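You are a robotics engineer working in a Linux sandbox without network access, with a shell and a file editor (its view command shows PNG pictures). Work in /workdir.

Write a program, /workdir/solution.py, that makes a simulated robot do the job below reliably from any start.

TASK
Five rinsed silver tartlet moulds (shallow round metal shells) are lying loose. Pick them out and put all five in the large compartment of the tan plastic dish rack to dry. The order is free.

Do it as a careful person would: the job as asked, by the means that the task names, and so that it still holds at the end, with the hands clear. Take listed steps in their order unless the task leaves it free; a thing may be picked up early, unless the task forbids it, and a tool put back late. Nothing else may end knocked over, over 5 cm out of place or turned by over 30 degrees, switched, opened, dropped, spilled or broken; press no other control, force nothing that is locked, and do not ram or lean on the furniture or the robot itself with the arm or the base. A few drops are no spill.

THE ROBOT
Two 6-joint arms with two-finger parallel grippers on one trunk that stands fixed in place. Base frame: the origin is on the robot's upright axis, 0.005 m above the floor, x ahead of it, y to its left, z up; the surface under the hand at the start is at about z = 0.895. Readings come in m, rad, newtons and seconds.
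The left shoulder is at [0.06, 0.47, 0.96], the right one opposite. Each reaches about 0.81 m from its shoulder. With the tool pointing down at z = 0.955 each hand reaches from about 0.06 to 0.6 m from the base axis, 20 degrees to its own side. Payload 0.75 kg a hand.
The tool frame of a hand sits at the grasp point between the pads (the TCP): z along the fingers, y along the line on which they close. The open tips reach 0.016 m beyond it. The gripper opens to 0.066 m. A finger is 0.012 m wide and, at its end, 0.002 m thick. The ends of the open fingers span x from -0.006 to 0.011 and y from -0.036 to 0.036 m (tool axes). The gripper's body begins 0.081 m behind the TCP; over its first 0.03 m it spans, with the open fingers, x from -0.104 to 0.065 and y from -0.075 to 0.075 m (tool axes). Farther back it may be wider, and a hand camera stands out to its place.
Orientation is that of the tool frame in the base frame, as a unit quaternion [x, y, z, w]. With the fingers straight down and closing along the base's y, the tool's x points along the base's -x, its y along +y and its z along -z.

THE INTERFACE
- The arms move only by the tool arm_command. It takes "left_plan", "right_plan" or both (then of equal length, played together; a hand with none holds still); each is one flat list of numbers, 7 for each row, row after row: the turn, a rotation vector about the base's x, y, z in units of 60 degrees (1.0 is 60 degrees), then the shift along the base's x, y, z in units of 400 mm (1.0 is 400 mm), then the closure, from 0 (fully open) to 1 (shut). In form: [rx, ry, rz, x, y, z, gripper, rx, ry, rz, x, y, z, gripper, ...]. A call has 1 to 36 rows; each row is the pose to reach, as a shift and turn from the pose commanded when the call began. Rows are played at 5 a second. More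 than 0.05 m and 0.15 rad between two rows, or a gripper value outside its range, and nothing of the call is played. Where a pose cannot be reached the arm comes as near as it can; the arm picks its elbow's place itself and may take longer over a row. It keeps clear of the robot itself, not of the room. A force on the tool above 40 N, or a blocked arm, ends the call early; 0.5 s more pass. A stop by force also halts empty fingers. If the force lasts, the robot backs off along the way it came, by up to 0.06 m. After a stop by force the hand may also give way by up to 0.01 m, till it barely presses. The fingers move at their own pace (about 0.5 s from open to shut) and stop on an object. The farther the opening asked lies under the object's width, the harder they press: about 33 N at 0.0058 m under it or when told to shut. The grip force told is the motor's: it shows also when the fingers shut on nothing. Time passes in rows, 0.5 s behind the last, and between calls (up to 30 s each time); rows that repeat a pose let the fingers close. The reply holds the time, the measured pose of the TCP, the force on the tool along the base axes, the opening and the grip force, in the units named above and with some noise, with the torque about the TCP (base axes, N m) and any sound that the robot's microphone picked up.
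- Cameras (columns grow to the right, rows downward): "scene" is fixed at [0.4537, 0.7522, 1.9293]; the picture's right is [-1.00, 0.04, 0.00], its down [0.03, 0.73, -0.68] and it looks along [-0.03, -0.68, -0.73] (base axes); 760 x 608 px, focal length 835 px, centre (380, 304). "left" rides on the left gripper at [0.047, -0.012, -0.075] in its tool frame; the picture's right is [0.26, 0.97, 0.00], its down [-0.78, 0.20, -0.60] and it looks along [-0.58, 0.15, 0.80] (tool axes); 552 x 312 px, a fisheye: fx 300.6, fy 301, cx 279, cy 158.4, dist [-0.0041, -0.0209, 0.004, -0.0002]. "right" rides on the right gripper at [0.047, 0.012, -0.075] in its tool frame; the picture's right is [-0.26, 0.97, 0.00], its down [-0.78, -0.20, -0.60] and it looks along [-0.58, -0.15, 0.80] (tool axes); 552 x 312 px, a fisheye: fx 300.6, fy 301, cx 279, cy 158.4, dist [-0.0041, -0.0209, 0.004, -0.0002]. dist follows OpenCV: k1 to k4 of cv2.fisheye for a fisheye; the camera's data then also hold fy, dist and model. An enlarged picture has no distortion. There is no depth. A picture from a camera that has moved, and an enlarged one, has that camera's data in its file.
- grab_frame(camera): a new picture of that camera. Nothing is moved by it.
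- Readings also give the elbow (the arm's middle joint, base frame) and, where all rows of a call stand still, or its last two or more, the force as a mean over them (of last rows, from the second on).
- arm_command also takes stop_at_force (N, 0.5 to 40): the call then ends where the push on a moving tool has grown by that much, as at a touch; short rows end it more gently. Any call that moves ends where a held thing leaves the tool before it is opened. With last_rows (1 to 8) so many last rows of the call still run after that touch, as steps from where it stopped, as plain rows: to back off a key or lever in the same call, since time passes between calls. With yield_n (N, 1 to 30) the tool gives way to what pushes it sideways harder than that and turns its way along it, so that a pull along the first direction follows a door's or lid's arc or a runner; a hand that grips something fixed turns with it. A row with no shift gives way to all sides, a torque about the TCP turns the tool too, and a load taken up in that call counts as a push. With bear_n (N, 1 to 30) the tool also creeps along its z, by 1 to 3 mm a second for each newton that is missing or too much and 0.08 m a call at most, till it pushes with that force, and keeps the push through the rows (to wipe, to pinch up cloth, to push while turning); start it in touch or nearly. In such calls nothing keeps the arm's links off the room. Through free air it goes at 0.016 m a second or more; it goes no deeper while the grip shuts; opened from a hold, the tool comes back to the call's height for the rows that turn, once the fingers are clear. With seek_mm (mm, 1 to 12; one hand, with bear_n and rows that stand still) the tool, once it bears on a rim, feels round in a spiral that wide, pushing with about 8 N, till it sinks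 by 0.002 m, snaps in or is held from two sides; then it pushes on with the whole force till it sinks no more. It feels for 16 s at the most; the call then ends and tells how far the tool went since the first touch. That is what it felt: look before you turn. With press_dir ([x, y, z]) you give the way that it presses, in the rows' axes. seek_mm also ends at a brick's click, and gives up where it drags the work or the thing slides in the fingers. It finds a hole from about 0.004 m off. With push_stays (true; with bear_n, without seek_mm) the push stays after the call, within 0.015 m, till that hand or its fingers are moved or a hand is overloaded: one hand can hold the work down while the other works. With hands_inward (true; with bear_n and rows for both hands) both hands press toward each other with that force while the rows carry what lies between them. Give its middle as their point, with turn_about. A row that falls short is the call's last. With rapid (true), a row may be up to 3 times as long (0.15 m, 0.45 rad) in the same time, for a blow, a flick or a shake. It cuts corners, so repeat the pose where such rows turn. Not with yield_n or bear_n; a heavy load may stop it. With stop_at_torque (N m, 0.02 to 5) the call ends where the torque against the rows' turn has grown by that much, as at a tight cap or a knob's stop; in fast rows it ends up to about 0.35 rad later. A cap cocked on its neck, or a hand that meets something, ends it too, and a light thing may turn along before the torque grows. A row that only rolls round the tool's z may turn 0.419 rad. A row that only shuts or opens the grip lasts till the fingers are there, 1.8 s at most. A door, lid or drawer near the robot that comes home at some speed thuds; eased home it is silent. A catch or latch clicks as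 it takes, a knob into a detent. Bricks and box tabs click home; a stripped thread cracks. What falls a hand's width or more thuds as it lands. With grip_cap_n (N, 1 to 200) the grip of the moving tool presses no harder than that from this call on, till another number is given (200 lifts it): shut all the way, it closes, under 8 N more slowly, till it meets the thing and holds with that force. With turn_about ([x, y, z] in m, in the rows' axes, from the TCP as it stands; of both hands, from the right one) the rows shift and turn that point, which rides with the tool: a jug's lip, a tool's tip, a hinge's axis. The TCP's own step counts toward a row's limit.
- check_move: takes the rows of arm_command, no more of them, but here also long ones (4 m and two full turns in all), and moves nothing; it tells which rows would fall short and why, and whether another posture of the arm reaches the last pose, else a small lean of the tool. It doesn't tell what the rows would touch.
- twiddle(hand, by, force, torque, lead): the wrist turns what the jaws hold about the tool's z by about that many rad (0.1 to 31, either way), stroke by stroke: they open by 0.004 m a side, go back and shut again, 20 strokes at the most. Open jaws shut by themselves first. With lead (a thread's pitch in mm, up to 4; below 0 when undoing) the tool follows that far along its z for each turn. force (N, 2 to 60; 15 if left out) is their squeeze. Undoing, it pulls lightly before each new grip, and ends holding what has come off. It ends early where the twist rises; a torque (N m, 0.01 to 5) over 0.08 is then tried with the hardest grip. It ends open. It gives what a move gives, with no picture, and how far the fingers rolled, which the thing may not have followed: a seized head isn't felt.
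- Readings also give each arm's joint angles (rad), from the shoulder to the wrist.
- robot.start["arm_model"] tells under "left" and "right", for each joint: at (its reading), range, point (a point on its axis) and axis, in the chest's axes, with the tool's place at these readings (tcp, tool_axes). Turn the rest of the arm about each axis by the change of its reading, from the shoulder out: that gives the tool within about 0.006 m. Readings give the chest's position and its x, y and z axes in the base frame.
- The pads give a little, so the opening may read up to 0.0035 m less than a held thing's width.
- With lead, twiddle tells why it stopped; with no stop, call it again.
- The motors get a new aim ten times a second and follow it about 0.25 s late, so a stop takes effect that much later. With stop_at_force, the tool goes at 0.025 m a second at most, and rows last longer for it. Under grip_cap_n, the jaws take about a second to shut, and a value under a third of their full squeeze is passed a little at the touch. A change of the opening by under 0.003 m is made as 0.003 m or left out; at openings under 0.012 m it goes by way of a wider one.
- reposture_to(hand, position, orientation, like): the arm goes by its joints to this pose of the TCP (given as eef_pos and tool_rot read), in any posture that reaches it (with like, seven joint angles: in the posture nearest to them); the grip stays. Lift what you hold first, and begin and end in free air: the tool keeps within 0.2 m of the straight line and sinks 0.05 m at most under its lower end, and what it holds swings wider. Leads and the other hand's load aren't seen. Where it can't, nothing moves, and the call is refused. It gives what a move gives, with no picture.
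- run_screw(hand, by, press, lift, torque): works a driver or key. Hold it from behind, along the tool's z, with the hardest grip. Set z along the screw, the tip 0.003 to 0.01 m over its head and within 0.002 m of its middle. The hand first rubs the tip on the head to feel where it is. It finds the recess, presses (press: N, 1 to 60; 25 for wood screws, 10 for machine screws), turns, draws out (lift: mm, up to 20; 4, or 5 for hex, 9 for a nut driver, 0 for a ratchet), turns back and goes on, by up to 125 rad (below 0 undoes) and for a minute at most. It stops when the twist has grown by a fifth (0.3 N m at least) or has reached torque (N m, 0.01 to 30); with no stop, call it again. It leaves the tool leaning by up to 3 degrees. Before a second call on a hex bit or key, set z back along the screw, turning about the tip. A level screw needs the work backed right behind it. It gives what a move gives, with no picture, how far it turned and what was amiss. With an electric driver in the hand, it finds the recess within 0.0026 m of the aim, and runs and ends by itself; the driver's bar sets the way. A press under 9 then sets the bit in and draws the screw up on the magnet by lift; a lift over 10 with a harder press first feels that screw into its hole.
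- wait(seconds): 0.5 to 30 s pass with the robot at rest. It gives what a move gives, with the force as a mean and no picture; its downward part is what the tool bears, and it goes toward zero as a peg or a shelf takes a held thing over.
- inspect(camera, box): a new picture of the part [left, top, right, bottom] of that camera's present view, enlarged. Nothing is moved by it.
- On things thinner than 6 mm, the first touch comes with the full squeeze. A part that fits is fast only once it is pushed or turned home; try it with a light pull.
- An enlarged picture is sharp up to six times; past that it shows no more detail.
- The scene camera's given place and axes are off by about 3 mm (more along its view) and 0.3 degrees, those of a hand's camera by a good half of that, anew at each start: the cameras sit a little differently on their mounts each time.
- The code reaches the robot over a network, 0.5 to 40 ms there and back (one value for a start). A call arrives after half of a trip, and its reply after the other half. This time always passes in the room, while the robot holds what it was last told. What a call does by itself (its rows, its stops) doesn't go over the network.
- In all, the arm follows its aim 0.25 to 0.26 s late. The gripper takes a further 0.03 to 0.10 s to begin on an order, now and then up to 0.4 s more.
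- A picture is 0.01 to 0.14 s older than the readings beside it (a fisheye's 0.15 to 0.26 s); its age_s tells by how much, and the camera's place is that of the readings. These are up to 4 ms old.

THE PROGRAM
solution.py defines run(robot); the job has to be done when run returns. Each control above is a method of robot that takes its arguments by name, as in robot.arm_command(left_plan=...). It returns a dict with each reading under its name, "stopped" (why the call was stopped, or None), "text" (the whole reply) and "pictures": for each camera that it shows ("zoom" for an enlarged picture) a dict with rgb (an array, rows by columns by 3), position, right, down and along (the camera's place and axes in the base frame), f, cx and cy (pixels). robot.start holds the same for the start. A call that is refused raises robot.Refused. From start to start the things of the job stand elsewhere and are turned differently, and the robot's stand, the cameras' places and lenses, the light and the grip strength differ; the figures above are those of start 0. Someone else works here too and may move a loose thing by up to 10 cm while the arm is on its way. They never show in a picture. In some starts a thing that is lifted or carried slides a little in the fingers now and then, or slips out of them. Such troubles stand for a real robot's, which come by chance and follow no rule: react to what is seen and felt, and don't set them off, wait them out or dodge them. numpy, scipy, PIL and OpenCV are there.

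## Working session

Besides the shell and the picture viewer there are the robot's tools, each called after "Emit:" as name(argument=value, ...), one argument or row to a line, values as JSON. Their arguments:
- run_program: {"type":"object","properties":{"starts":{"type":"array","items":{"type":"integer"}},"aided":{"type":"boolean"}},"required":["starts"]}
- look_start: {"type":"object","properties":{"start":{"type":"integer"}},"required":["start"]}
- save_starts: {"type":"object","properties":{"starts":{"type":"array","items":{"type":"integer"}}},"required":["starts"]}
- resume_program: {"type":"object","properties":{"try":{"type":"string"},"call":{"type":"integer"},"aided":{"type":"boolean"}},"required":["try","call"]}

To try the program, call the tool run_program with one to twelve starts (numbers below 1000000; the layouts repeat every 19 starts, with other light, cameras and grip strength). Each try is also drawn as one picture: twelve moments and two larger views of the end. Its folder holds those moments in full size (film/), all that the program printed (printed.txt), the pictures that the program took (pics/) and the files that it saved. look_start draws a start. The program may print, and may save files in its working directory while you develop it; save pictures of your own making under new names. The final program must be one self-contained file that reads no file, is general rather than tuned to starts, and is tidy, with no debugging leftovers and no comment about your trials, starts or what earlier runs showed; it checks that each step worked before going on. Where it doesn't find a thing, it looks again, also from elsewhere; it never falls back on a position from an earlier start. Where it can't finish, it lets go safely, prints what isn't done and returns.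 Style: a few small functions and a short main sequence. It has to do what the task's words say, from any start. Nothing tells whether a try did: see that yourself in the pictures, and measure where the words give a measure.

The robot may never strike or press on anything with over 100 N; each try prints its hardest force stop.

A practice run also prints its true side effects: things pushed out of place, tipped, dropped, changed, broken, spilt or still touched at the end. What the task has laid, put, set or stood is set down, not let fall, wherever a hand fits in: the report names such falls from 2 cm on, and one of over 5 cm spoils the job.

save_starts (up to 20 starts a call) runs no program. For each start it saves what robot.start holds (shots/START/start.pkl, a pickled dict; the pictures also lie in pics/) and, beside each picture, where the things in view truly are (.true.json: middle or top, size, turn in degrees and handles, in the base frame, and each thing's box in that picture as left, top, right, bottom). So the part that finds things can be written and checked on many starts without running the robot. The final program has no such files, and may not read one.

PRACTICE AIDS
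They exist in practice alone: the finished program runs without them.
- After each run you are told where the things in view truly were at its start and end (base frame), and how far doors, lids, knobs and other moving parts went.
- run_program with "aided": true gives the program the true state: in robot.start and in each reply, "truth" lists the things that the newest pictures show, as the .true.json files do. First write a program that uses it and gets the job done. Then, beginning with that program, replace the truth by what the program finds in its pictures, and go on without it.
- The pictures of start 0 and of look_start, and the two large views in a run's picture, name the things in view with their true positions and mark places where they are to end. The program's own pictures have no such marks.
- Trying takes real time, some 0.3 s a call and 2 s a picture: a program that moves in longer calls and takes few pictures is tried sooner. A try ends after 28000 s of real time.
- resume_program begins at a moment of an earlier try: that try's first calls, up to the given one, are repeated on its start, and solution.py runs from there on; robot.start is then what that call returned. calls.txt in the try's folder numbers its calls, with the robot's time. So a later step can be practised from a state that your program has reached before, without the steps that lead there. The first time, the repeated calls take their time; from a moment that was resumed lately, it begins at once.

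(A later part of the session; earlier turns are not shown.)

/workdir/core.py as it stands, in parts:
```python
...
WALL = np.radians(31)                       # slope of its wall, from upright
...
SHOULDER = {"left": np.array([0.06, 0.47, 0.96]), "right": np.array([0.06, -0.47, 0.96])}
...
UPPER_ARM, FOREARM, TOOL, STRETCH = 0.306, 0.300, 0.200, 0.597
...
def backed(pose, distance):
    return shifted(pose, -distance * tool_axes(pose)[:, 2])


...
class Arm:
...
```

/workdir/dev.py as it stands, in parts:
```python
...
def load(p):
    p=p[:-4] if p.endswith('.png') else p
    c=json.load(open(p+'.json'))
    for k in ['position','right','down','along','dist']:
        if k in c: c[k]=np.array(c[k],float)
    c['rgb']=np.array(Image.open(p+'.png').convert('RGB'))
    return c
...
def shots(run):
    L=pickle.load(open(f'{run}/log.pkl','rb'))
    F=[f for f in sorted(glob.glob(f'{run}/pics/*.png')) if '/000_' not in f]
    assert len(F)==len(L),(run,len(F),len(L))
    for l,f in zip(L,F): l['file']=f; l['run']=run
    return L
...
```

Emit:
run_program(
  starts=[1,2,3,4,6,7,9,11],
  aided=true,
)

```text
start 1: the program ran to its end; ended at 446 s after 191 calls; force stops 0; side effects: none; picture: runs/007_start1/film.png
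truly, at the start (base frame, m): tartlet mould middle [0.33, 0.123, 0.921], turned -91.0 degrees; dish rack top [0.468, -0.095, 0.914], turned -89.0 degrees; tartlet mould middle [0.371, 0.205, 0.921], turned -89.0 degrees; tartlet mould middle [0.424, 0.112, 0.921], turned -88.0 degrees; tartlet mould middle [0.475, 0.205, 0.921], turned -89.0 degrees; tartlet mould middle [0.624, 0.217, 0.921], turned -158.0 degrees; microwave door middle [0.516, -0.478, 1.05], turned to 0.0 degrees (shut 0.0, open 100.0); chopping board middle [0.639, -0.526, 1.189], turned -87.0 degrees; cheese board middle [0.639, -0.526, 1.203], turned -92.0 degrees; microwave turntable middle [0.666, -0.482, 0.955], turned to 0.0 degrees (shut 0.0, open 90.0)
truly, at the end (base frame, m): tartlet mould middle [0.512, -0.039, 0.961], turned -74.0 degrees; dish rack top [0.462, -0.096, 0.914], turned -89.0 degrees; tartlet mould middle [0.383, -0.19, 0.961], turned 139.0 degrees; tartlet mould middle [0.381, -0.041, 0.961], turned -19.0 degrees; tartlet mould middle [0.513, -0.175, 0.961], turned -148.0 degrees; tartlet mould middle [0.443, -0.114, 0.961], turned 155.0 degrees; tap spout middle [0.664, 0.413, 0.999], turned to 0.0 degrees (shut -20.0, open 75.0); dish rack middle [0.502, -0.096, 0.949], turned -89.0 degrees
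truly, parts that move: microwave door turns from 0 (shut) to 100 (open) degrees: 0 at the start, 0 to 0 on the way, 0 at the end; microwave turntable turns from 0 (shut) to 90 (open) degrees: 0 at the start, 0 to 0 on the way, 0 at the end; tap spout turns from -20 (shut) to 75 (open) degrees: 0 at the start, 0 to 0 on the way, 0 at the end; tap lever turns from 0 (shut) to 28 (open) degrees: -0 at the start, -0 to -0 on the way, -0 at the end; dishwasher power button slides from 0 (shut) to 3 (open) mm: -0 at the start, -0 to -0 on the way, -0 at the end; eco button slides from 0 (shut) to 3 (open) mm: -0 at the start, -0 to -0 on the way, -0 at the end; hot wash button slides from 0 (shut) to 3 (open) mm: -0 at the start, -0 to -0 on the way, -0 at the end

start 2: the program ran to its end; ended at 76 s after 33 calls; force stops 0; side effects: mould1 is still touched; picture: runs/007_start2/film.png
truly, at the start (base frame, m): tartlet mould middle [0.383, 0.12, 0.91], turned -89.0 degrees; dish rack top [0.518, -0.126, 0.902], turned -80.0 degrees; tartlet mould middle [0.419, 0.205, 0.91], turned -86.0 degrees; tartlet mould middle [0.477, 0.114, 0.91], turned -85.0 degrees; tartlet mould middle [0.524, 0.21, 0.91], turned -86.0 degrees; tartlet mould middle [0.581, 0.124, 0.91], turned -86.0 degrees; microwave door middle [0.598, -0.47, 1.039], turned to 0.0 degrees (shut 0.0, open 100.0); microwave power dial middle [0.588, -0.696, 1.094], turned to 180.0 degrees (shut 0.0, open 180.0); microwave timer dial middle [0.588, -0.696, 0.994], turned to 0.0 degrees (shut 0.0, open 300.0); chopping board middle [0.724, -0.512, 1.178], turned -84.0 degrees; cheese board middle [0.724, -0.512, 1.192], turned -89.0 degrees
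truly, at the end (base frame, m): tartlet mould middle [0.567, -0.075, 0.95], turned -76.0 degrees; tartlet mould middle [0.409, 0.181, 1.028], turned -96.0 degrees; tartlet mould middle [0.477, 0.114, 0.91], turned -85.0 degrees; tartlet mould middle [0.524, 0.21, 0.91], turned -86.0 degrees; tartlet mould middle [0.581, 0.124, 0.91], turned -86.0 degrees; scouring pad middle [0.656, -0.007, 0.96], turned -80.0 degrees; dish rack middle [0.558, -0.12, 0.937], turned -80.0 degrees; steel beaker middle [0.677, -0.12, 0.955], turned -80.0 degrees; tap spout middle [0.701, 0.427, 0.988], turned to 0.0 degrees (shut -20.0, open 75.0); tap lever middle [0.778, 0.322, 1.003], turned to -0.0 degrees (shut 0.0, open 28.0); sink plug middle [0.8, 0.211, 0.912], turned -86.0 degrees
truly, parts that move: microwave door turns from 0 (shut) to 100 (open) degrees: 0 at the start, 0 to 0 on the way, 0 at the end; microwave power dial turns from 0 (shut) to 180 (open) degrees: 180 at the start, 180 to 180 on the way, 180 at the end; microwave timer dial turns from 0 (shut) to 300 (open) degrees: 0 at the start, 0 to 0 on the way, 0 at the end; dishwasher start button slides from 0 (shut) to 3 (open) mm: -0 at the start, -0 to -0 on the way, -0 at the end; quick wash button slides from 0 (shut) to 3 (open) mm: -0 at the start, -0 to -0 on the way, -0 at the end; dishwasher power button slides from 0 (shut) to 3 (open) mm: -0 at the start, -0 to -0 on the way, -0 at the end; tap spout turns from -20 (shut) to 75 (open) degrees: 0 at the start, 0 to 0 on the way, 0 at the end; tap lever turns from 0 (shut) to 28 (open) degrees: -0 at the start, -0 to -0 on the way, -0 at the end
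CRASH

start 3: the program ran to its end; ended at 377 s after 163 calls; force stops 0; side effects: none; picture: runs/007_start3/film.png
truly, at the start (base frame, m): tartlet mould middle [0.345, 0.061, 0.908], turned -86.0 degrees; dish rack top [0.501, -0.144, 0.901], turned -84.0 degrees; tartlet mould middle [0.378, 0.146, 0.908], turned -84.0 degrees; tartlet mould middle [0.438, 0.058, 0.908], turned -83.0 degrees; tartlet mould middle [0.597, 0.197, 0.908], turned -75.0 degrees; tartlet mould middle [0.542, 0.072, 0.908], turned -84.0 degrees; microwave door middle [0.581, -0.521, 1.037], turned to 0.0 degrees (shut 0.0, open 100.0); chopping board middle [0.708, -0.559, 1.176], turned -82.0 degrees; cheese board middle [0.708, -0.559, 1.19], turned -87.0 degrees; tap spout middle [0.652, 0.379, 0.986], turned to 0.0 degrees (shut -20.0, open 75.0)
truly, at the end (base frame, m): tartlet mould middle [0.555, -0.085, 0.948], turned -76.0 degrees; dish rack top [0.501, -0.144, 0.901], turned -84.0 degrees; tartlet mould middle [0.431, -0.246, 0.948], turned 158.0 degrees; tartlet mould middle [0.414, -0.1, 0.948], turned 27.0 degrees; tartlet mould middle [0.491, -0.17, 0.948], turned -131.0 degrees; tartlet mould middle [0.567, -0.225, 0.948], turned 167.0 degrees; tap spout middle [0.652, 0.379, 0.986], turned to 0.0 degrees (shut -20.0, open 75.0); hot wash button middle [0.3, -0.192, 0.716], slid to -0.0 (shut 0.0, open 0.003); quick wash button middle [0.304, -0.227, 0.716], slid to -0.0 (shut 0.0, open 0.003); eco button middle [0.296, -0.157, 0.716], slid to -0.0 (shut 0.0, open 0.003); dishwasher start button middle [0.311, -0.286, 0.716], slid to -0.0 (shut 0.0, open 0.003)
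truly, parts that move: microwave door turns from 0 (shut) to 100 (open) degrees: 0 at the start, 0 to 0 on the way, 0 at the end; tap spout turns from -20 (shut) to 75 (open) degrees: 0 at the start, 0 to 0 on the way, 0 at the end; hot wash button slides from 0 (shut) to 3 (open) mm: -0 at the start, -0 to -0 on the way, -0 at the end; quick wash button slides from 0 (shut) to 3 (open) mm: -0 at the start, -0 to -0 on the way, -0 at the end; eco button slides from 0 (shut) to 3 (open) mm: -0 at the start, -0 to -0 on the way, -0 at the end; dishwasher start button slides from 0 (shut) to 3 (open) mm: -0 at the start, -0 to -0 on the way, -0 at the end; dishwasher power button slides from 0 (shut) to 3 (open) mm: -0 at the start, -0 to -0 on the way, -0 at the end; tap lever turns from 0 (shut) to 28 (open) degrees: -0 at the start, -0 to -0 on the way, -0 at the end

start 4: the program ran to its end; ended at 493 s after 211 calls; force stops 0; side effects: none; picture: runs/007_start4/film.png
truly, at the start (base frame, m): tartlet mould middle [0.336, 0.189, 0.913], turned -95.0 degrees; dish rack top [0.447, -0.08, 0.905], turned -92.0 degrees; tartlet mould middle [0.381, 0.269, 0.913], turned -92.0 degrees; tartlet mould middle [0.428, 0.172, 0.913], turned -91.0 degrees; tartlet mould middle [0.485, 0.262, 0.913], turned -92.0 degrees; tartlet mould middle [0.606, 0.156, 0.913], turned -9.0 degrees; microwave door middle [0.485, -0.422, 1.042], turned to 0.0 degrees (shut 0.0, open 100.0); chopping board middle [0.605, -0.477, 1.18], turned -90.0 degrees; cheese board middle [0.605, -0.477, 1.195], turned -95.0 degrees; microwave turntable middle [0.635, -0.436, 0.947], turned to 0.0 degrees (shut 0.0, open 90.0)
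truly, at the end (base frame, m): tartlet mould middle [0.509, -0.034, 0.953], turned -75.0 degrees; dish rack top [0.447, -0.08, 0.905], turned -92.0 degrees; tartlet mould middle [0.376, -0.035, 0.953], turned 11.0 degrees; tartlet mould middle [0.369, -0.176, 0.953], turned 153.0 degrees; tartlet mould middle [0.438, -0.109, 0.953], turned -161.0 degrees; tartlet mould middle [0.504, -0.174, 0.953], turned -104.0 degrees; microwave door middle [0.485, -0.422, 1.042], turned to 0.0 degrees (shut 0.0, open 100.0); dish rack middle [0.487, -0.082, 0.94], turned -92.0 degrees
truly, parts that move: microwave door turns from 0 (shut) to 100 (open) degrees: 0 at the start, 0 to 0 on the way, 0 at the end; microwave turntable turns from 0 (shut) to 90 (open) degrees: 0 at the start, 0 to 0 on the way, 0 at the end; tap spout turns from -20 (shut) to 75 (open) degrees: 0 at the start, 0 to 0 on the way, 0 at the end; dishwasher power button slides from 0 (shut) to 3 (open) mm: -0 at the start, -0 to -0 on the way, -0 at the end; tap lever turns from 0 (shut) to 28 (open) degrees: -0 at the start, -0 to -0 on the way, -0 at the end; eco button slides from 0 (shut) to 3 (open) mm: -0 at the start, -0 to -0 on the way, -0 at the end; hot wash button slides from 0 (shut) to 3 (open) mm: -0 at the start, -0 to -0 on the way, -0 at the end

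start 6: the program ran to its end; ended at 716 s after 320 calls; force stops 0; side effects: none; picture: runs/007_start6/film.png
truly, at the start (base frame, m): tartlet mould middle [0.447, 0.143, 0.92], turned -98.0 degrees; dish rack top [0.558, -0.09, 0.912], turned -96.0 degrees; tartlet mould middle [0.498, 0.22, 0.92], turned -96.0 degrees; tartlet mould middle [0.539, 0.121, 0.92], turned -95.0 degrees; tartlet mould middle [0.602, 0.208, 0.92], turned -96.0 degrees; tartlet mould middle [0.735, 0.145, 0.92], turned -70.0 degrees; microwave door middle [0.559, -0.475, 1.048], turned to 0.0 degrees (shut 0.0, open 100.0); microwave power dial middle [0.51, -0.696, 1.103], turned to 180.0 degrees (shut 0.0, open 180.0); microwave timer dial middle [0.51, -0.696, 1.004], turned to 0.0 degrees (shut 0.0, open 300.0); chopping board middle [0.675, -0.538, 1.187], turned -94.0 degrees; cheese board middle [0.675, -0.538, 1.202], turned -99.0 degrees
truly, at the end (base frame, m): tartlet mould middle [0.623, -0.053, 0.96], turned -97.0 degrees; dish rack top [0.558, -0.09, 0.912], turned -96.0 degrees; tartlet mould middle [0.535, 0.13, 0.92], turned -131.0 degrees; tartlet mould middle [0.434, 0.138, 0.92], turned -106.0 degrees; tartlet mould middle [0.489, 0.228, 0.92], turned -93.0 degrees; tartlet mould middle [0.735, 0.145, 0.92], turned -70.0 degrees; dish rack middle [0.598, -0.093, 0.947], turned -96.0 degrees; scouring pad middle [0.721, -0.01, 0.969], turned -96.0 degrees; tap spout middle [0.814, 0.391, 0.997], turned to 0.0 degrees (shut -20.0, open 75.0); tap lever middle [0.871, 0.274, 1.013], turned to -0.0 degrees (shut 0.0, open 28.0); sink plug middle [0.873, 0.161, 0.922], turned -96.0 degrees
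truly, parts that move: microwave door turns from 0 (shut) to 100 (open) degrees: 0 at the start, 0 to 0 on the way, 0 at the end; microwave power dial turns from 0 (shut) to 180 (open) degrees: 180 at the start, 180 to 180 on the way, 180 at the end; microwave timer dial turns from 0 (shut) to 300 (open) degrees: 0 at the start, 0 to 0 on the way, 0 at the end; dishwasher start button slides from 0 (shut) to 3 (open) mm: -0 at the start, -0 to -0 on the way, -0 at the end; quick wash button slides from 0 (shut) to 3 (open) mm: -0 at the start, -0 to -0 on the way, -0 at the end; dishwasher power button slides from 0 (shut) to 3 (open) mm: -0 at the start, -0 to -0 on the way, -0 at the end; tap lever turns from 0 (shut) to 28 (open) degrees: -0 at the start, -0 to -0 on the way, -0 at the end; tap spout turns from -20 (shut) to 75 (open) degrees: 0 at the start, 0 to 0 on the way, 0 at the end

start 7: the program ran to its end; ended at 254 s after 106 calls; force stops 0; side effects: none; picture: runs/007_start7/film.png
truly, at the start (base frame, m): tartlet mould middle [0.403, -0.326, 0.917], turned -98.0 degrees; dish rack top [0.513, -0.559, 0.91], turned -96.0 degrees; tartlet mould middle [0.453, -0.249, 0.917], turned -96.0 degrees; tartlet mould middle [0.494, -0.348, 0.917], turned -95.0 degrees; tartlet mould middle [0.573, -0.231, 0.917], turned -12.0 degrees; tartlet mould middle [0.698, -0.292, 0.917], turned -15.0 degrees; washing-up liquid cap middle [0.673, 0.357, 1.085], turned -106.0 degrees; coffee maker switch middle [0.623, 0.5, 0.918], turned to -10.0 degrees (shut -10.0, open 10.0); coffee jug middle [0.686, 0.542, 1.002], turned 170.0 degrees; washing-up liquid bottle middle [0.673, 0.357, 0.989], turned -106.0 degrees; dish rack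 middle [0.553, -0.563, 0.945], turned -96.0 degrees
truly, at the end (base frame, m): tartlet mould middle [0.58, -0.524, 0.957], turned -123.0 degrees; dish rack top [0.513, -0.562, 0.91], turned -95.0 degrees; tartlet mould middle [0.436, -0.657, 0.957], turned 149.0 degrees; tartlet mould middle [0.434, -0.522, 0.957], turned 59.0 degrees; tartlet mould middle [0.562, -0.661, 0.957], turned -59.0 degrees; tartlet mould middle [0.504, -0.585, 0.957], turned -23.0 degrees; washing-up liquid cap middle [0.673, 0.357, 1.085], turned -106.0 degrees; washing-up liquid bottle middle [0.673, 0.357, 0.989], turned -106.0 degrees; coffee maker switch middle [0.623, 0.5, 0.918], turned to -10.0 degrees (shut -10.0, open 10.0)
truly, parts that move: coffee maker switch turns from -10 (shut) to 10 (open) degrees: -10 at the start, -10 to -10 on the way, -10 at the end; tap lever turns from 0 (shut) to 28 (open) degrees: -0 at the start, -0 to -0 on the way, -0 at the end; tap spout turns from -20 (shut) to 75 (open) degrees: 0 at the start, 0 to 0 on the way, 0 at the end; microwave door turns from 0 (shut) to 100 (open) degrees: 0 at the start, 0 to 0 on the way, 0 at the end

start 9: the program ran to its end; ended at 388 s after 163 calls; force stops 4, the hardest at 40 N; side effects: mould3 is still touched; mould3 was dropped, not set down; mould4 was dropped, not set down; mould2 was dropped, not set down; tartlet mould was let fall 21 cm into its place; picture: runs/007_start9/film.png
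truly, at the start (base frame, m): tartlet mould middle [0.367, 0.167, 0.912], turned -88.0 degrees; dish rack top [0.517, -0.043, 0.904], turned -85.0 degrees; tartlet mould middle [0.403, 0.251, 0.912], turned -85.0 degrees; tartlet mould middle [0.461, 0.161, 0.912], turned -85.0 degrees; tartlet mould middle [0.508, 0.257, 0.912], turned -85.0 degrees; tartlet mould middle [0.648, 0.229, 0.912], turned 149.0 degrees; microwave door middle [0.587, -0.422, 1.04], turned to 0.0 degrees (shut 0.0, open 100.0); microwave power dial middle [0.578, -0.648, 1.095], turned to 180.0 degrees (shut 0.0, open 180.0); microwave timer dial middle [0.578, -0.648, 0.996], turned to 0.0 degrees (shut 0.0, open 300.0); chopping board middle [0.712, -0.463, 1.179], turned -83.0 degrees; cheese board middle [0.712, -0.463, 1.194], turned -88.0 degrees
truly, at the end (base frame, m): tartlet mould middle [0.447, -0.143, 0.952], turned 33.0 degrees; dish rack top [0.517, -0.043, 0.904], turned -85.0 degrees; tartlet mould middle [0.574, 0.011, 0.952], turned -116.0 degrees; tartlet mould middle [0.137, -0.218, 0.845], turned -175.0 degrees; tartlet mould middle [0.441, -0.018, 0.952], turned 153.0 degrees
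truly, parts that move: microwave door turns from 0 (shut) to 100 (open) degrees: 0 at the start, 0 to 0 on the way, 0 at the end; microwave power dial turns from 0 (shut) to 180 (open) degrees: 180 at the start, 180 to 180 on the way, 180 at the end; microwave timer dial turns from 0 (shut) to 300 (open) degrees: 0 at the start, 0 to 0 on the way, 0 at the end; dishwasher start button slides from 0 (shut) to 3 (open) mm: -0 at the start, -0 to -0 on the way, -0 at the end; quick wash button slides from 0 (shut) to 3 (open) mm: -0 at the start, -0 to -0 on the way, -0 at the end; dishwasher power button slides from 0 (shut) to 3 (open) mm: -0 at the start, -0 to -0 on the way, -0 at the end; tap spout turns from -20 (shut) to 75 (open) degrees: 0 at the start, 0 to 0 on the way, 0 at the end; tap lever turns from 0 (shut) to 28 (open) degrees: -0 at the start, -0 to -0 on the way, -0 at the end

start 11: the program ran to its end; ended at 72 s after 33 calls; force stops 0; side effects: mould2 is still touched; picture: runs/007_start11/film.png
truly, at the start (base frame, m): tartlet mould middle [0.366, -0.093, 0.923], turned -99.0 degrees; dish rack top [0.454, -0.367, 0.915], turned -87.0 degrees; tartlet mould middle [0.418, -0.017, 0.923], turned -97.0 degrees; tartlet mould middle [0.457, -0.117, 0.923], turned -96.0 degrees; tartlet mould middle [0.589, -0.017, 0.923], turned 169.0 degrees; tartlet mould middle [0.561, -0.127, 0.923], turned -97.0 degrees; dish rack middle [0.493, -0.364, 0.95], turned -87.0 degrees; washing-up liquid cap middle [0.648, 0.585, 1.09], turned -107.0 degrees; scouring pad middle [0.603, -0.263, 0.973], turned -87.0 degrees; washing-up liquid bottle middle [0.648, 0.585, 0.994], turned -107.0 degrees; steel beaker middle [0.612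, -0.378, 0.968], turned -87.0 degrees
truly, at the end (base frame, m): tartlet mould middle [0.512, -0.316, 0.963], turned -100.0 degrees; tartlet mould middle [0.418, -0.017, 0.923], turned -97.0 degrees; tartlet mould middle [0.46, -0.101, 1.033], turned -94.0 degrees; tartlet mould middle [0.589, -0.017, 0.923], turned 169.0 degrees; tartlet mould middle [0.561, -0.127, 0.923], turned -97.0 degrees; scouring pad middle [0.603, -0.263, 0.973], turned -87.0 degrees; dish rack middle [0.493, -0.364, 0.95], turned -87.0 degrees; dishwasher power button middle [0.285, -0.165, 0.73], slid to -0.0 (shut 0.0, open 0.003); steel beaker middle [0.612, -0.378, 0.968], turned -87.0 degrees; tap lever middle [0.793, 0.031, 1.016], turned to -0.0 degrees (shut 0.0, open 28.0); sink plug middle [0.792, -0.083, 0.925], turned -97.0 degrees; tap spout middle [0.737, 0.148, 1.001], turned to 0.0 degrees (shut -20.0, open 75.0)
truly, parts that move: dishwasher power button slides from 0 (shut) to 3 (open) mm: -0 at the start, -0 to -0 on the way, -0 at the end; microwave door turns from 0 (shut) to 100 (open) degrees: 0 at the start, 0 to 0 on the way, 0 at the end; tap lever turns from 0 (shut) to 28 (open) degrees: -0 at the start, -0 to -0 on the way, -0 at the end; tap spout turns from -20 (shut) to 75 (open) degrees: 0 at the start, 0 to 0 on the way, 0 at the end
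CRASH
```

```bash
cd /workdir; tail -12 runs/007_start2/log.txt; tail -4 runs/007_start11/log.txt; cut -c1-230 runs/007_start9/log.txt | grep -v "go err \[-\?[0-3], -\?[0-3], -\?[0-3]\]" | head -90
```

```text
    job.put(arm)
    ~~~~~~~^^^^^
  File "solution.py", line 516, in put
    self.look()
    ~~~~~~~~~^^
  File "solution.py", line 587, in f
    r=g(*a,**k); r2=after(r,*a,**k); return r if r2 is None else r2
                    ~~~~~^^^^^^^^^^
  File "solution.py", line 600, in _look
    t=[t for t in _S['truth'] if t['name']=='dish rack' and 'top' in t][0]; a=np.radians(t['yaw']+90)
      ~~~~~~~~~~~~~~~~~~~~~~~~~~~~~~~~~~~~~~~~~~~~~~~~~~~~~~~~~~~~~~~~~^^^
IndexError: list index out of range
  File "solution.py", line 600, in _look
    t=[t for t in _S['truth'] if t['name']=='dish rack' and 'top' in t][0]; a=np.radians(t['yaw']+90)
      ~~~~~~~~~~~~~~~~~~~~~~~~~~~~~~~~~~~~~~~~~~~~~~~~~~~~~~~~~~~~~~~~~^^^
IndexError: list index out of range
   #3 look rack [554, -46, 978] 0.78 loose [[503, 248], [399, 243], [364, 158], [644, 221]] racked 0 rackerr [-3, -6, 0] MISS [[461, 161, 924]]
#3 CHOOSE right [364, 158, 924] [124. -31.]
   #6 near [365, 166, 925] sc 0.61 tilt 2 err [-2, -2, 1] ttilt 0
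   #8 near [366, 166, 925] sc 0.61 tilt 2 err [-1, -1, 1] ttilt 0
   #12 held [345, 134, 1034] sc 0.71 tilt 5 err [-1, -2, 0] ttilt 3 tool [-5, -34, 21] w 0.002
   #13 TRUE changed [('tartlet', [347, 135, 1022], 3), ('dish ra', [557, -40, 939], 0), ('dishwas', [302, 80, 719], None), ('scourin', [664, 65, 961], 0), ('steel b', [676, -50, 956], 0)]
   #13 look rack [556, -38, 979] 0.76 loose [[505, 256], [646, 229]] racked 0 rackerr [-1, 2, 1] MISS [[403, 251, 924], [461, 161, 924]]
   #14 go err [4, 3, -26] 0.024
   #15 ['stops so far: 1, the hardest at 40 N', 'stopped in row 5 (right hand): the force on the tool passed its limit at 40 N (the readings are from after the stop); the commanded pose is now the measured one']
the right arm stopped: stopped in row 5 (right hand): the force on the tool passed its limit at 40 N (the readings are from after the stop); the commanded pose is now the measured one
   #16 ['stops so far: 2, the hardest at 40 N', 'stopped in row 5 (right hand): the force on the tool passed its limit at 40 N (the readings are from after the stop); the commanded pose is now the measured one']
the right arm stopped: stopped in row 5 (right hand): the force on the tool passed its limit at 40 N (the readings are from after the stop); the commanded pose is now the measured one
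   #17 ['stops so far: 2, the hardest at 40 N']
   #17 go err [2, 1, -22] 0.024
   #18 ['stops so far: 3, the hardest at 40 N', 'stopped in row 3 (right hand): the force on the tool passed its limit at 40 N (the readings are from after the stop); the commanded pose is now the measured one']
the right arm stopped: stopped in row 3 (right hand): the force on the tool passed its limit at 40 N (the readings are from after the stop); the commanded pose is now the measured one
   #19 ['stops so far: 3, the hardest at 40 N']
   #19 go err [5, 4, -13] 0.024
   #20 ['stops so far: 3, the hardest at 40 N']
   #21 TRUE changed [('tartlet', [148, -225, 1070], 32)]
   #21 look rack [556, -38, 979] 0.77 loose [[401, 251], [505, 256], [646, 229]] racked 0 rackerr [-1, 2, 1] MISS [[461, 161, 924]]
#21 CHOOSE left [461, 161, 924] [ 72. -31.]
   #22 ['stops so far: 3, the hardest at 40 N']
   #23 ['stops so far: 3, the hardest at 40 N']
   #24 near [450, 163, 920] sc 0.70 tilt 2 err [-12, 2, -4] ttilt 0
   #25 ['stops so far: 3, the hardest at 40 N']
   #26 near [454, 170, 915] sc 0.64 tilt 5 err [-6, 8, -9] ttilt 0
   #27 ['stops so far: 3, the hardest at 40 N']
   #27 go err [0, 0, 9] 0.008
   #28 ['stops so far: 3, the hardest at 40 N']
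   #29 ['stops so far: 3, the hardest at 40 N']
   #30 held [454, 183, 1024] sc 0.62 tilt 5 err [-6, 8, -3] ttilt 3 tool [-2, -37, 17] w 0.0017
   #31 TRUE changed [('tartlet', [459, 174, 1016], 3), ('scourin', [664, 65, 961], 0), ('dish ra', [557, -40, 939], 0), ('dishwas', [302, 80, 719], None), ('steel b', [676, -50, 956], 0), ('tap lev', [761, 371, 1005], None), ('sin
   #31 look rack [553, -34, 974] 0.78 loose [[396, 256], [644, 234]] racked 0 rackerr [-4, 5, -4] MISS [[508, 257, 924]]
no spot
   #32 ['stops so far: 3, the hardest at 40 N']
   #33 TRUE changed [('tartlet', [252, 312, 1071], 37)]
   #33 look rack [553, -34, 974] 0.77 loose [[396, 256], [502, 262], [644, 234]] racked 0 rackerr [-4, 5, -4]
#33 CHOOSE left [396, 256, 920] [-123.   31.]
   #34 ['heard: thud, thud', 'stops so far: 3, the hardest at 40 N']
   #35 ['stops so far: 3, the hardest at 40 N']
   #36 near [400, 254, 928] sc 0.73 tilt 6 err [-4, 2, 4] ttilt 0
   #37 ['stops so far: 3, the hardest at 40 N']
   #38 near [402, 257, 927] sc 0.66 tilt 6 err [-2, 5, 4] ttilt 0
   #39 ['stops so far: 3, the hardest at 40 N']
   #40 ['stops so far: 3, the hardest at 40 N']
   #41 ['stops so far: 3, the hardest at 40 N']
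   #42 held [400, 264, 1031] sc 0.62 tilt 3 err [-5, 2, 4] ttilt 4 tool [-2, 36, 21] w 0.0038
   #43 TRUE changed [('tartlet', [405, 262, 1015], 4), ('tartlet', [-314, 1214, 9], 0), ('tap spo', [684, 475, 989], None), ('scourin', [664, 65, 961], 0), ('dishwas', [302, 80, 719], None), ('dish ra', [557, -40, 939], 0), ('tap 
   #43 look rack [556, -38, 979] 0.77 loose [[505, 256], [646, 229], [489, 198]] racked 0 rackerr [-1, 2, 1] MISS [[-314, 1214, 21]] FALSE [[489, 198, 925]]
   #44 ['stops so far: 3, the hardest at 40 N']
   #45 ['stops so far: 3, the hardest at 40 N']
   #46 held [346, 171, 955] sc 0.64 tilt 5 err [-2, 7, 6] ttilt 4 tool [-1, 36, 20] w 0.0038
   #47 ['stops so far: 3, the hardest at 40 N']
   #48 ['stops so far: 3, the hardest at 40 N']
   #49 ['stops so far: 3, the hardest at 40 N']
   #50 near [345, 163, 929] sc 0.59 tilt 5 err [-1, 2, 6] ttilt 5
   #51 ['stops so far: 3, the hardest at 40 N']
   #52 ['stops so far: 3, the hardest at 40 N']
   #53 TRUE changed [('tartlet', [346, 160, 911], 5)]
   #53 look rack [556, -38, 979] 0.77 loose [[505, 256], [344, 160], [646, 229]] racked 0 rackerr [-1, 2, 1] MISS [[-314, 1214, 21]]
#53 CHOOSE right [344, 160, 925] [136. -31.]
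   #54 ['heard: thud', 'stops so far: 3, the hardest at 40 N']
   #55 ['stops so far: 3, the hardest at 40 N']
   #56 near [344, 159, 923] sc 0.67 tilt 8 err [-1, -1, 0] ttilt 5
   #57 ['stops so far: 3, the hardest at 40 N']
   #58 near [344, 161, 922] sc 0.66 tilt 9 err [0, 1, -1] ttilt 5
   #59 ['stops so far: 3, the hardest at 40 N']
   #60 ['stops so far: 3, the hardest at 40 N']
   #61 ['stops so far: 3, the hardest at 40 N']
   #62 held [348, 162, 1024] sc 0.53 tilt 3 err [10, 11, -7] ttilt 3 tool [4, -46, 30] w 0.0017
   #63 TRUE changed [('tartlet', [339, 151, 1019], 3), ('dishwas', [302, 80, 719], None), ('dish ra', [557, -40, 939], 0), ('scourin', [664, 65, 961], 0), ('steel b', [676, -50, 956], 0)]
   #63 look rack [556, -37, 977] 0.77 loose [[506, 258], [647, 230], [493, 201]] racked 0 rackerr [-1, 3, -1] FALSE [[493, 201, 923]]
   #64 ['stops so far: 3, the hardest at 40 N']
   #65 ['stops so far: 3, the hardest at 40 N']
   #66 held [569, 2, 987] sc 0.79 tilt 4 err [-4, -1, -2] ttilt 2 tool [5, -33, 17] w 0.0017
   #67 ['stops so far: 3, the hardest at 40 N']
   #68 ['stops so far: 3, the hardest at 40 N']
   #69 ['stops so far: 3, the hardest at 40 N']
   #70 near [573, 13, 956] sc 0.75 tilt 3 err [-1, 2, -8] ttilt 0
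   #71 ['stops so far: 3, the hardest at 40 N']
   #72 ['stops so far: 3, the hardest at 40 N']
   #73 TRUE changed [('tartlet', [574, 11, 952], 0)]
   #73 look rack [556, -37, 977] 0.74 loose [[506, 258], [647, 230], [493, 201]] racked 1 rackerr [0, 3, -1] FALSE [[493, 201, 923]]
#73 CHOOSE left [506, 258, 923] [-115.   31.]
   #74 ['stops so far: 3, the hardest at 40 N']
   #75 ['stops so far: 3, the hardest at 40 N']
   #76 near [500, 263, 932] sc 0.70 tilt 3 err [-8, 6, 8] ttilt 0
   #77 ['stops so far: 3, the hardest at 40 N']
   #78 near [503, 266, 931] sc 0.69 tilt 4 err [-5, 9, 7] ttilt 0
```

View /workdir/runs/007_start9/film.png

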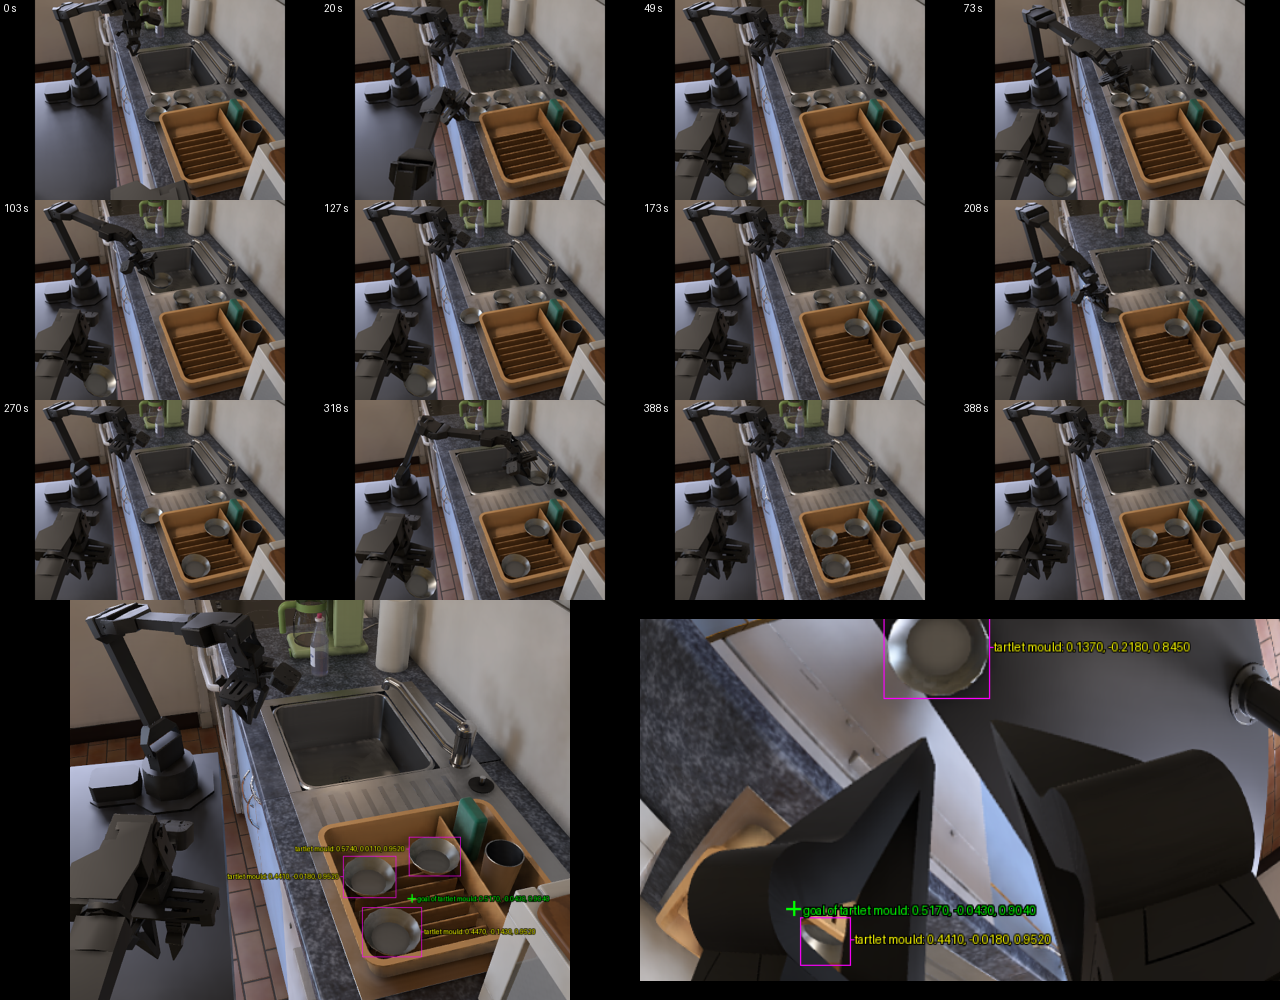

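```bash
cd /workdir && sed -n 11,20p runs/007_start9/calls.txt | cut -c1-260; python - <<'EOF'
from dev import *; from core import *
L=shots('runs/007_start9')
for l in L[:6]:
    r=l['last']; print(l['n'],l['cam'],{k[6:]:r[k] for k in r if k.startswith('right_') and 'elbow' not in k})
EOF
cut -c1-230 runs/007_start9/log.txt | grep -v "stops so far: ., the hardest at 40 N'\]$" | grep -B3 -A3 "stopped in" | tail -12; grep -h "go err" runs/007_*/log.txt | awk '{print}' | python -c "
import sys,re
for l in sys.stdin:
    v=eval(re.search(r'\[.*\]',l).group()); 
    if max(map(abs,v))>7: print(l.strip(),end=' | ')"
```

```text
11 28.5 s arm_command
12 29.3 s grab_frame
13 30.5 s grab_frame
14 36.7 s arm_command
15 38.3 s arm_command
16 40.3 s arm_command
17 41.7 s arm_command
18 42.7 s arm_command
19 44.0 s arm_command
20 49.0 s arm_command
3 scene {'eef_pos': [0.1213, -0.2213, 1.0991], 'tool_rot': [-0.603, 0.798, -0.003, -0.005], 'ft_force': [-1.4, -10.9, -8.1], 'wrist_torque': [-0.37, 0.09, -0.04], 'width': 0.0659, 'gripper_force': 0.1, 'joint angles': [1.328, -0.325, 0.0, 1.777, 0.002, 1.702, 0.031]}
6 right {'eef_pos': [0.3016, 0.1161, 0.9679], 'tool_rot': [0.854, -0.447, 0.134, -0.23], 'ft_force': [3.2, 11.0, 6.0], 'wrist_torque': [-0.36, 0.16, -0.09], 'width': 0.0204, 'gripper_force': 0.0, 'joint angles': [1.288, 0.782, 0.0, 0.761, -0.375, 1.203, -0.822]}
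8 right {'eef_pos': [0.316, 0.1344, 0.954], 'tool_rot': [0.852, -0.448, 0.133, -0.238], 'ft_force': [-10.2, -34.1, -6.0], 'wrist_torque': [0.32, -0.15, 0.07], 'width': 0.0204, 'gripper_force': 0.0, 'joint angles': [1.272, 0.916, 0.0, 0.559, -0.363, 1.248, -0.859]}
12 right {'eef_pos': [0.3151, 0.107, 1.0341], 'tool_rot': [0.851, -0.45, 0.131, -0.237], 'ft_force': [11.7, 36.6, 8.5], 'wrist_torque': [-0.24, 0.07, -0.09], 'width': 0.002, 'gripper_force': 32.7, 'joint angles': [1.258, 0.806, 0.0, 0.494, -0.339, 1.408, -0.93]}
13 scene {'eef_pos': [0.3151, 0.107, 1.0341], 'tool_rot': [0.851, -0.45, 0.131, -0.237], 'ft_force': [11.7, 36.6, 8.5], 'wrist_torque': [-0.24, 0.07, -0.09], 'width': 0.002, 'gripper_force': 32.7, 'joint angles': [1.258, 0.806, 0.0, 0.494, -0.339, 1.408, -0.93]}
21 scene {'eef_pos': [0.124, -0.2216, 1.1022], 'tool_rot': [-0.61, 0.792, -0.015, -0.006], 'ft_force': [4.5, 13.7, 7.0], 'wrist_torque': [0.36, -0.22, 0.05], 'width': 0.002, 'gripper_force': 33.5, 'joint angles': [1.33, -0.312, 0.0, 1.754, -0.016, 1.728, 0.014]}
   #19 go err [5, 4, -13] 0.024
   #21 TRUE changed [('tartlet', [148, -225, 1070], 32)]
   #21 look rack [556, -38, 979] 0.77 loose [[401, 251], [505, 256], [646, 229]] racked 0 rackerr [-1, 2, 1] MISS [[461, 161, 924]]
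--
   #116 near [346, 160, 924] sc 0.66 tilt 8 err [-1, -1, 0] ttilt 5
   #118 near [346, 161, 923] sc 0.64 tilt 8 err [-2, 0, -1] ttilt 5
   #119 go err [0, 1, 1] 0.008
   #121 ['stops so far: 4, the hardest at 40 N', 'stopped in row 11 (right hand): the force on the tool passed its limit at 40 N (the readings are from after the stop); the commanded pose is now the measured one']
the right arm stopped: stopped in row 11 (right hand): the force on the tool passed its limit at 40 N (the readings are from after the stop); the commanded pose is now the measured one
   #122 go err [4, 5, -16] 0.024
   #123 TRUE changed [('tartlet', [146, -218, 1053], 33)]
   #123 look rack [556, -37, 977] 0.68 loose [[647, 230]] racked 2 rackerr [-1, 2, -1]
#61 go err [4, 5, -11] 0.024 | #87 go err [1, 1, 13] 0.012 | #7 go err [1, 0, 15] 0.012 | #89 go err [1, 2, -12] 0.024 | #15 go err [2, 1, -15] 0.012 | #19 go err [3, 2, 8] 0.008 | #14 go err [4, 3, -26] 0.024 | #17 go err [2, 1, -22] 0.024 | #19 go err [5, 4, -13] 0.024 | #27 go err [0, 0, 9] 0.008 | #99 go err [4, -4, 10] 0.008 | #122 go err [4, 5, -16] 0.024 | 
```

```bash
cd /workdir && python - <<'EOF'
from dev import *; from core import *
for run in sorted(glob.glob('runs/00[67]_*')):
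    L=pickle.load(open(run+'/log.pkl','rb')); o=run[5:]
    for h in ('left','right'):
        D=np.array([(norm(l['last'][h+'_ft_force']),l['last'][h+'_joint angles'][2]) for l in L])
        k=D[:,0].argmax(); D2=D[D[:,1]<.9]
        o+=f" | {h} maxF {D[k,0]:.0f} at {D[k,1]:.2f} minelbow {D[:,1].min():.2f} Fsin {np.sort(D2[:,0]*np.sin(D2[:,1]))[-3:].round(1)}"
    print(o)
EOF
grep -h -E "heard|empty|not where|slid|left the|leaves" runs/007_start{1,3,4,6,7}/log.txt | head; cut -c1-200 runs/007_start1/log.txt | grep -v "go err \[-\?[0-3], -\?[0-3], -\?[0-3]\]" | grep -B14 -m1 "dish ra', \[462"
```

```text
006_start0 | left maxF 32 at 0.00 minelbow 0.00 Fsin [0. 0. 0.] | right maxF 33 at 0.00 minelbow 0.00 Fsin [0. 0. 0.]
007_start1 | left maxF 17 at 0.00 minelbow 0.00 Fsin [0. 0. 0.] | right maxF 35 at 0.00 minelbow 0.00 Fsin [0. 0. 0.]
007_start11 | left maxF 7 at 0.00 minelbow 0.00 Fsin [0. 0. 0.] | right maxF 22 at 0.00 minelbow 0.00 Fsin [0. 0. 0.]
007_start2 | left maxF 16 at 0.00 minelbow 0.00 Fsin [0. 0. 0.] | right maxF 37 at 0.00 minelbow 0.00 Fsin [0. 0. 0.]
007_start3 | left maxF 17 at 0.00 minelbow 0.00 Fsin [0. 0. 0.] | right maxF 37 at 0.00 minelbow 0.00 Fsin [0. 0. 0.]
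007_start4 | left maxF 14 at 0.00 minelbow 0.00 Fsin [0. 0. 0.] | right maxF 38 at 0.00 minelbow 0.00 Fsin [0. 0. 0.]
007_start6 | left maxF 20 at 0.00 minelbow 0.00 Fsin [0. 0. 0.] | right maxF 35 at 0.00 minelbow 0.00 Fsin [0. 0. 0.]
007_start7 | left maxF 9 at 0.00 minelbow 0.00 Fsin [0. 0. 0.] | right maxF 30 at 0.00 minelbow 0.00 Fsin [0. 0. 0.]
007_start9 | left maxF 19 at 0.00 minelbow 0.00 Fsin [0. 0. 0.] | right maxF 39 at 0.00 minelbow 0.00 Fsin [0. 0. 0.]
the mould is not where it was
the mould is not where it was
   #40 near [323, 141, 928] sc 0.68 tilt 3 err [0, 1, -5] ttilt 0
   #43 TRUE changed [('tartlet', [323, 141, 921], 0)]
   #43 look rack [500, -78, 991] 0.67 loose [[468, 213], [614, 226], [318, 148]] racked 1 rackerr [-8, 16, 3] MISS [[424, 112, 933]]
#43 CHOOSE right [318, 148, 937] [117. -31.]
   #46 near [312, 155, 945] sc 0.61 tilt 5 err [-10, 14, 12] ttilt 0
   #48 near [315, 155, 943] sc 0.65 tilt 5 err [-7, 14, 10] ttilt 0
   #52 held [305, 122, 1048] sc 0.66 tilt 1 err [-9, 9, 9] ttilt 5 tool [4, -37, 19] w 0.0038
   #53 TRUE changed [('tartlet', [313, 112, 1027], 5), ('scourin', [621, 4, 971], 0), ('steel b', [627, -111, 966], 0)]
   #53 look rack [492, -76, 997] 0.64 loose [[464, 219], [610, 232]] racked 1 rackerr [-16, 18, 9] MISS [[424, 112, 933]]
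   #56 held [373, -177, 1012] sc 0.57 tilt 6 err [0, 10, 0] ttilt 7 tool [4, -37, 20] w 0.0038
   #59 go err [-1, 4, 3] 0.008
   #60 near [386, -180, 973] sc 0.63 tilt 1 err [3, 10, 0] ttilt 0
   #61 ['right hand out of reach, approached as far as the arm can: row 5 (row 5: joint 5 at its end (1 is at the shoulder); short by 0.014 m and 0.017 rad)']
   #61 go err [4, 5, -11] 0.024
   #63 TRUE changed [('tartlet', [512, -39, 961], 0), ('dish ra', [462, -96, 914], None), ('tartlet', [383, -190, 961], 0), ('dish ra', [502, -96, 949], 0)]
```

```bash
cd /workdir && python - <<'EOF'
from dev import *; from core import *
A=[]
for run in sorted(glob.glob('runs/00[67]_*')):
    L=pickle.load(open(run+'/log.pkl','rb')); o=run[5:]
    for h in ('left','right'):
        D=np.array([(norm(l['last'][h+'_ft_force']),l['last'][h+'_joint angles'][3]) for l in L])
        k=D[:,0].argmax(); D2=D[D[:,1]<1.2]; A+=[(*d,h=='left') for d in D]
        o+=f" | {h} maxF {D[k,0]:.0f} at {D[k,1]:.2f} minelbow {D[:,1].min():.2f} Fsin {np.sort(np.unique(D2[:,0]*np.sin(D2[:,1])))[-2:].round(1)}"
    print(o)
A=np.array(A)
for lo in np.arange(.4,1.2,.1):
    m=(A[:,1]>lo)&(A[:,1]<lo+.1); print(round(lo,1),round(np.sqrt(UPPER_ARM**2+FOREARM**2+2*UPPER_ARM*FOREARM*np.cos(lo)),3),m.sum(),np.sort(np.unique(A[m,0]))[-4:].round())
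st=pickle.load(open('shots/0/start.pkl','rb'))
print([j['range'] for j in st['arm_model']['right']['joints']] if 'joints' in st['arm_model']['right'] else st['arm_model']['right'])
EOF
grep -h "out of reach" runs/007_*/log.txt | cut -c1-220; grep -B3 "not where" runs/007_start{1,3,4,6,7}/log.txt | cut -c1-200
```

```text
006_start0 | left maxF 32 at 0.53 minelbow 0.53 Fsin [16.5 20.2] | right maxF 33 at 0.53 minelbow 0.43 Fsin [22.  23.7]
007_start1 | left maxF 17 at 1.48 minelbow 1.19 Fsin [8.1] | right maxF 35 at 0.46 minelbow 0.44 Fsin [24.2 25. ]
007_start11 | left maxF 7 at 1.82 minelbow 1.82 Fsin [] | right maxF 22 at 1.15 minelbow 1.15 Fsin [20.2]
007_start2 | left maxF 16 at 1.81 minelbow 1.81 Fsin [] | right maxF 37 at 0.44 minelbow 0.44 Fsin [24.4 25.9]
007_start3 | left maxF 17 at 1.45 minelbow 1.19 Fsin [8.7] | right maxF 37 at 0.73 minelbow 0.49 Fsin [24.2 24.5]
007_start4 | left maxF 14 at 1.81 minelbow 1.14 Fsin [7.4] | right maxF 38 at 0.47 minelbow 0.43 Fsin [25.4 25.9]
007_start6 | left maxF 20 at 1.50 minelbow 1.29 Fsin [] | right maxF 35 at 0.66 minelbow 0.41 Fsin [21.9 22.2]
007_start7 | left maxF 9 at 1.81 minelbow 1.81 Fsin [] | right maxF 30 at 0.84 minelbow 0.84 Fsin [21.2 22.3]
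007_start9 | left maxF 19 at 1.42 minelbow 1.14 Fsin [9.2] | right maxF 39 at 0.49 minelbow 0.47 Fsin [21.2 24.1]
0.4 0.594 34 [35. 37. 38. 39.]
0.5 0.587 13 [33. 33. 35. 36.]
0.6 0.579 8 [28. 31. 34. 35.]
0.7 0.569 20 [36. 36. 36. 37.]
0.8 0.558 16 [33. 34. 34. 36.]
0.9 0.546 17 [28. 28. 30. 31.]
1.0 0.532 14 [24. 24. 25. 29.]
1.1 0.517 20 [10. 22. 23. 23.]
{'at': [-0.0007, -0.33632, 0.0, 1.5872, -0.00227, 1.90031, -0.00297], 'range': [[-3.05433, 3.05433], [-1.81514, 1.22173], [0.0, 0.0], [0.03491, 3.10669], [-3.05433, 3.05433], [-1.8326, 2.19911], [-3.05433, 3.05433]], 'point': [[0.06, -0.47, -0.0481], [0.06, -0.47, 0.0], [0.06, -0.47, 0.0], [0.0172, -0.47, 0.3028], [0.207, -0.4701, 0.3658], [0.302, -0.4701, 0.3972], [0.301, -0.4704, 0.2925]], 'axis': [[0.0, 0.0, 1.0], [0.0006, 1.0, 0.0], [0.0, 0.0, 0.0], [0.0006, 1.0, 0.0], [0.9492, -0.0006, 0.3146], [0.0013, 1.0, -0.0022], [-0.0095, -0.0022, -1.0]], 'slides': [False, False, False, False, False, False, False], 'tcp': [0.3001, -0.4706, 0.1975], 'tool_axes': [[-1.0, -0.0008, 0.0087], [-0.0008, 1.0, -0.0022], [-0.0087, -0.0022, -1.0]]}
   #61 ['right hand out of reach, approached as far as the arm can: row 5 (row 5: joint 5 at its end (1 is at the shoulder); short by 0.014 m and 0.017 rad)']
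   #89 ['right hand out of reach, approached as far as the arm can: row 5 (row 5: joint 5 at its end (1 is at the shoulder); short by 0.017 m and 0.017 rad)']
   #99 ["right hand out of reach, approached as far as the arm can: row 6 (row 6: the arm would meet the robot's body; short by 0.009 m and 0.0 rad)", 'stops so far: 3, the hardest at 40 N']
runs/007_start1/log.txt-#103 CHOOSE left [462, 219, 943] [-122.   31.]
runs/007_start1/log.txt-   #106 near [476, 205, 927] sc 0.67 tilt 2 err [1, 0, -6] ttilt 0
runs/007_start1/log.txt-   #108 near [476, 222, 941] sc 0.28 tilt 14 err [52, 86, 9] ttilt 0
runs/007_start1/log.txt:the mould is not where it was
--
runs/007_start4/log.txt-#43 CHOOSE left [428, 176, 926] [ 71. -31.]
runs/007_start4/log.txt-   #46 near [440, 179, 952] sc 0.46 tilt 15 err [70, 29, 28] ttilt 0
runs/007_start4/log.txt-   #48 near [447, 175, 966] sc 0.24 tilt 13 err [77, 27, 41] ttilt 0
runs/007_start4/log.txt:the mould is not where it was
```

```bash
cd /workdir && cat > x1.py <<'EOF'

def run(robot):
    arm=Arm(robot,'right'); out=[]; last={}
    rd=arm.read
    def read(r): rd(r); last.update(r)
    arm.read=read
    def at(s,e):
        r=UPPER_ARM*np.sin(s)+FOREARM*np.sin(s+e); z=UPPER_ARM*np.cos(s)+FOREARM*np.cos(s+e); w=1.2
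        return backed(np.array([*(SHOULDER['right']+[r*np.cos(w),r*np.sin(w),z]),w+1.0,-WALL]),-TOOL)
    def go(s,e,step,tag):
        o=f'{tag} {s} {e} {step}:'
        for k in range(8):
            try: arm.go(at(s,e),step); st=''
            except Setback as x: st='STOP'
            o+=f" {st}({last['right_joint angles'][1]:.2f},{last['right_joint angles'][3]:.2f})F{norm(last['right_ft_force']):.0f}"
            if not st: break
        out.append(o)
    go(.5,1.1,.024,'init')
    for step in (.024,.008,.003):
        go(.85,.4,step,'out'); go(.5,1.1,step,'in')
    for e in (.9,.8,.7,.6,.5,.4): go(round(1.05-e/2,2),e,.008,'o')
    for e in (.5,.6,.7,.8,.9): go(round(1.05-e/2,2),e,.008,'i')
    go(.7,.7,.008,'o'); go(.695,.5,.012,'elbow up'); go(.8,.505,.012,'sh down'); go(.7,.5,.012,'sh up'); go(.705,.6,.012,'elbow down')
    print('\n'.join(out))
EOF
cat core.py x1.py > solution.py
```

```text
(no output)
```

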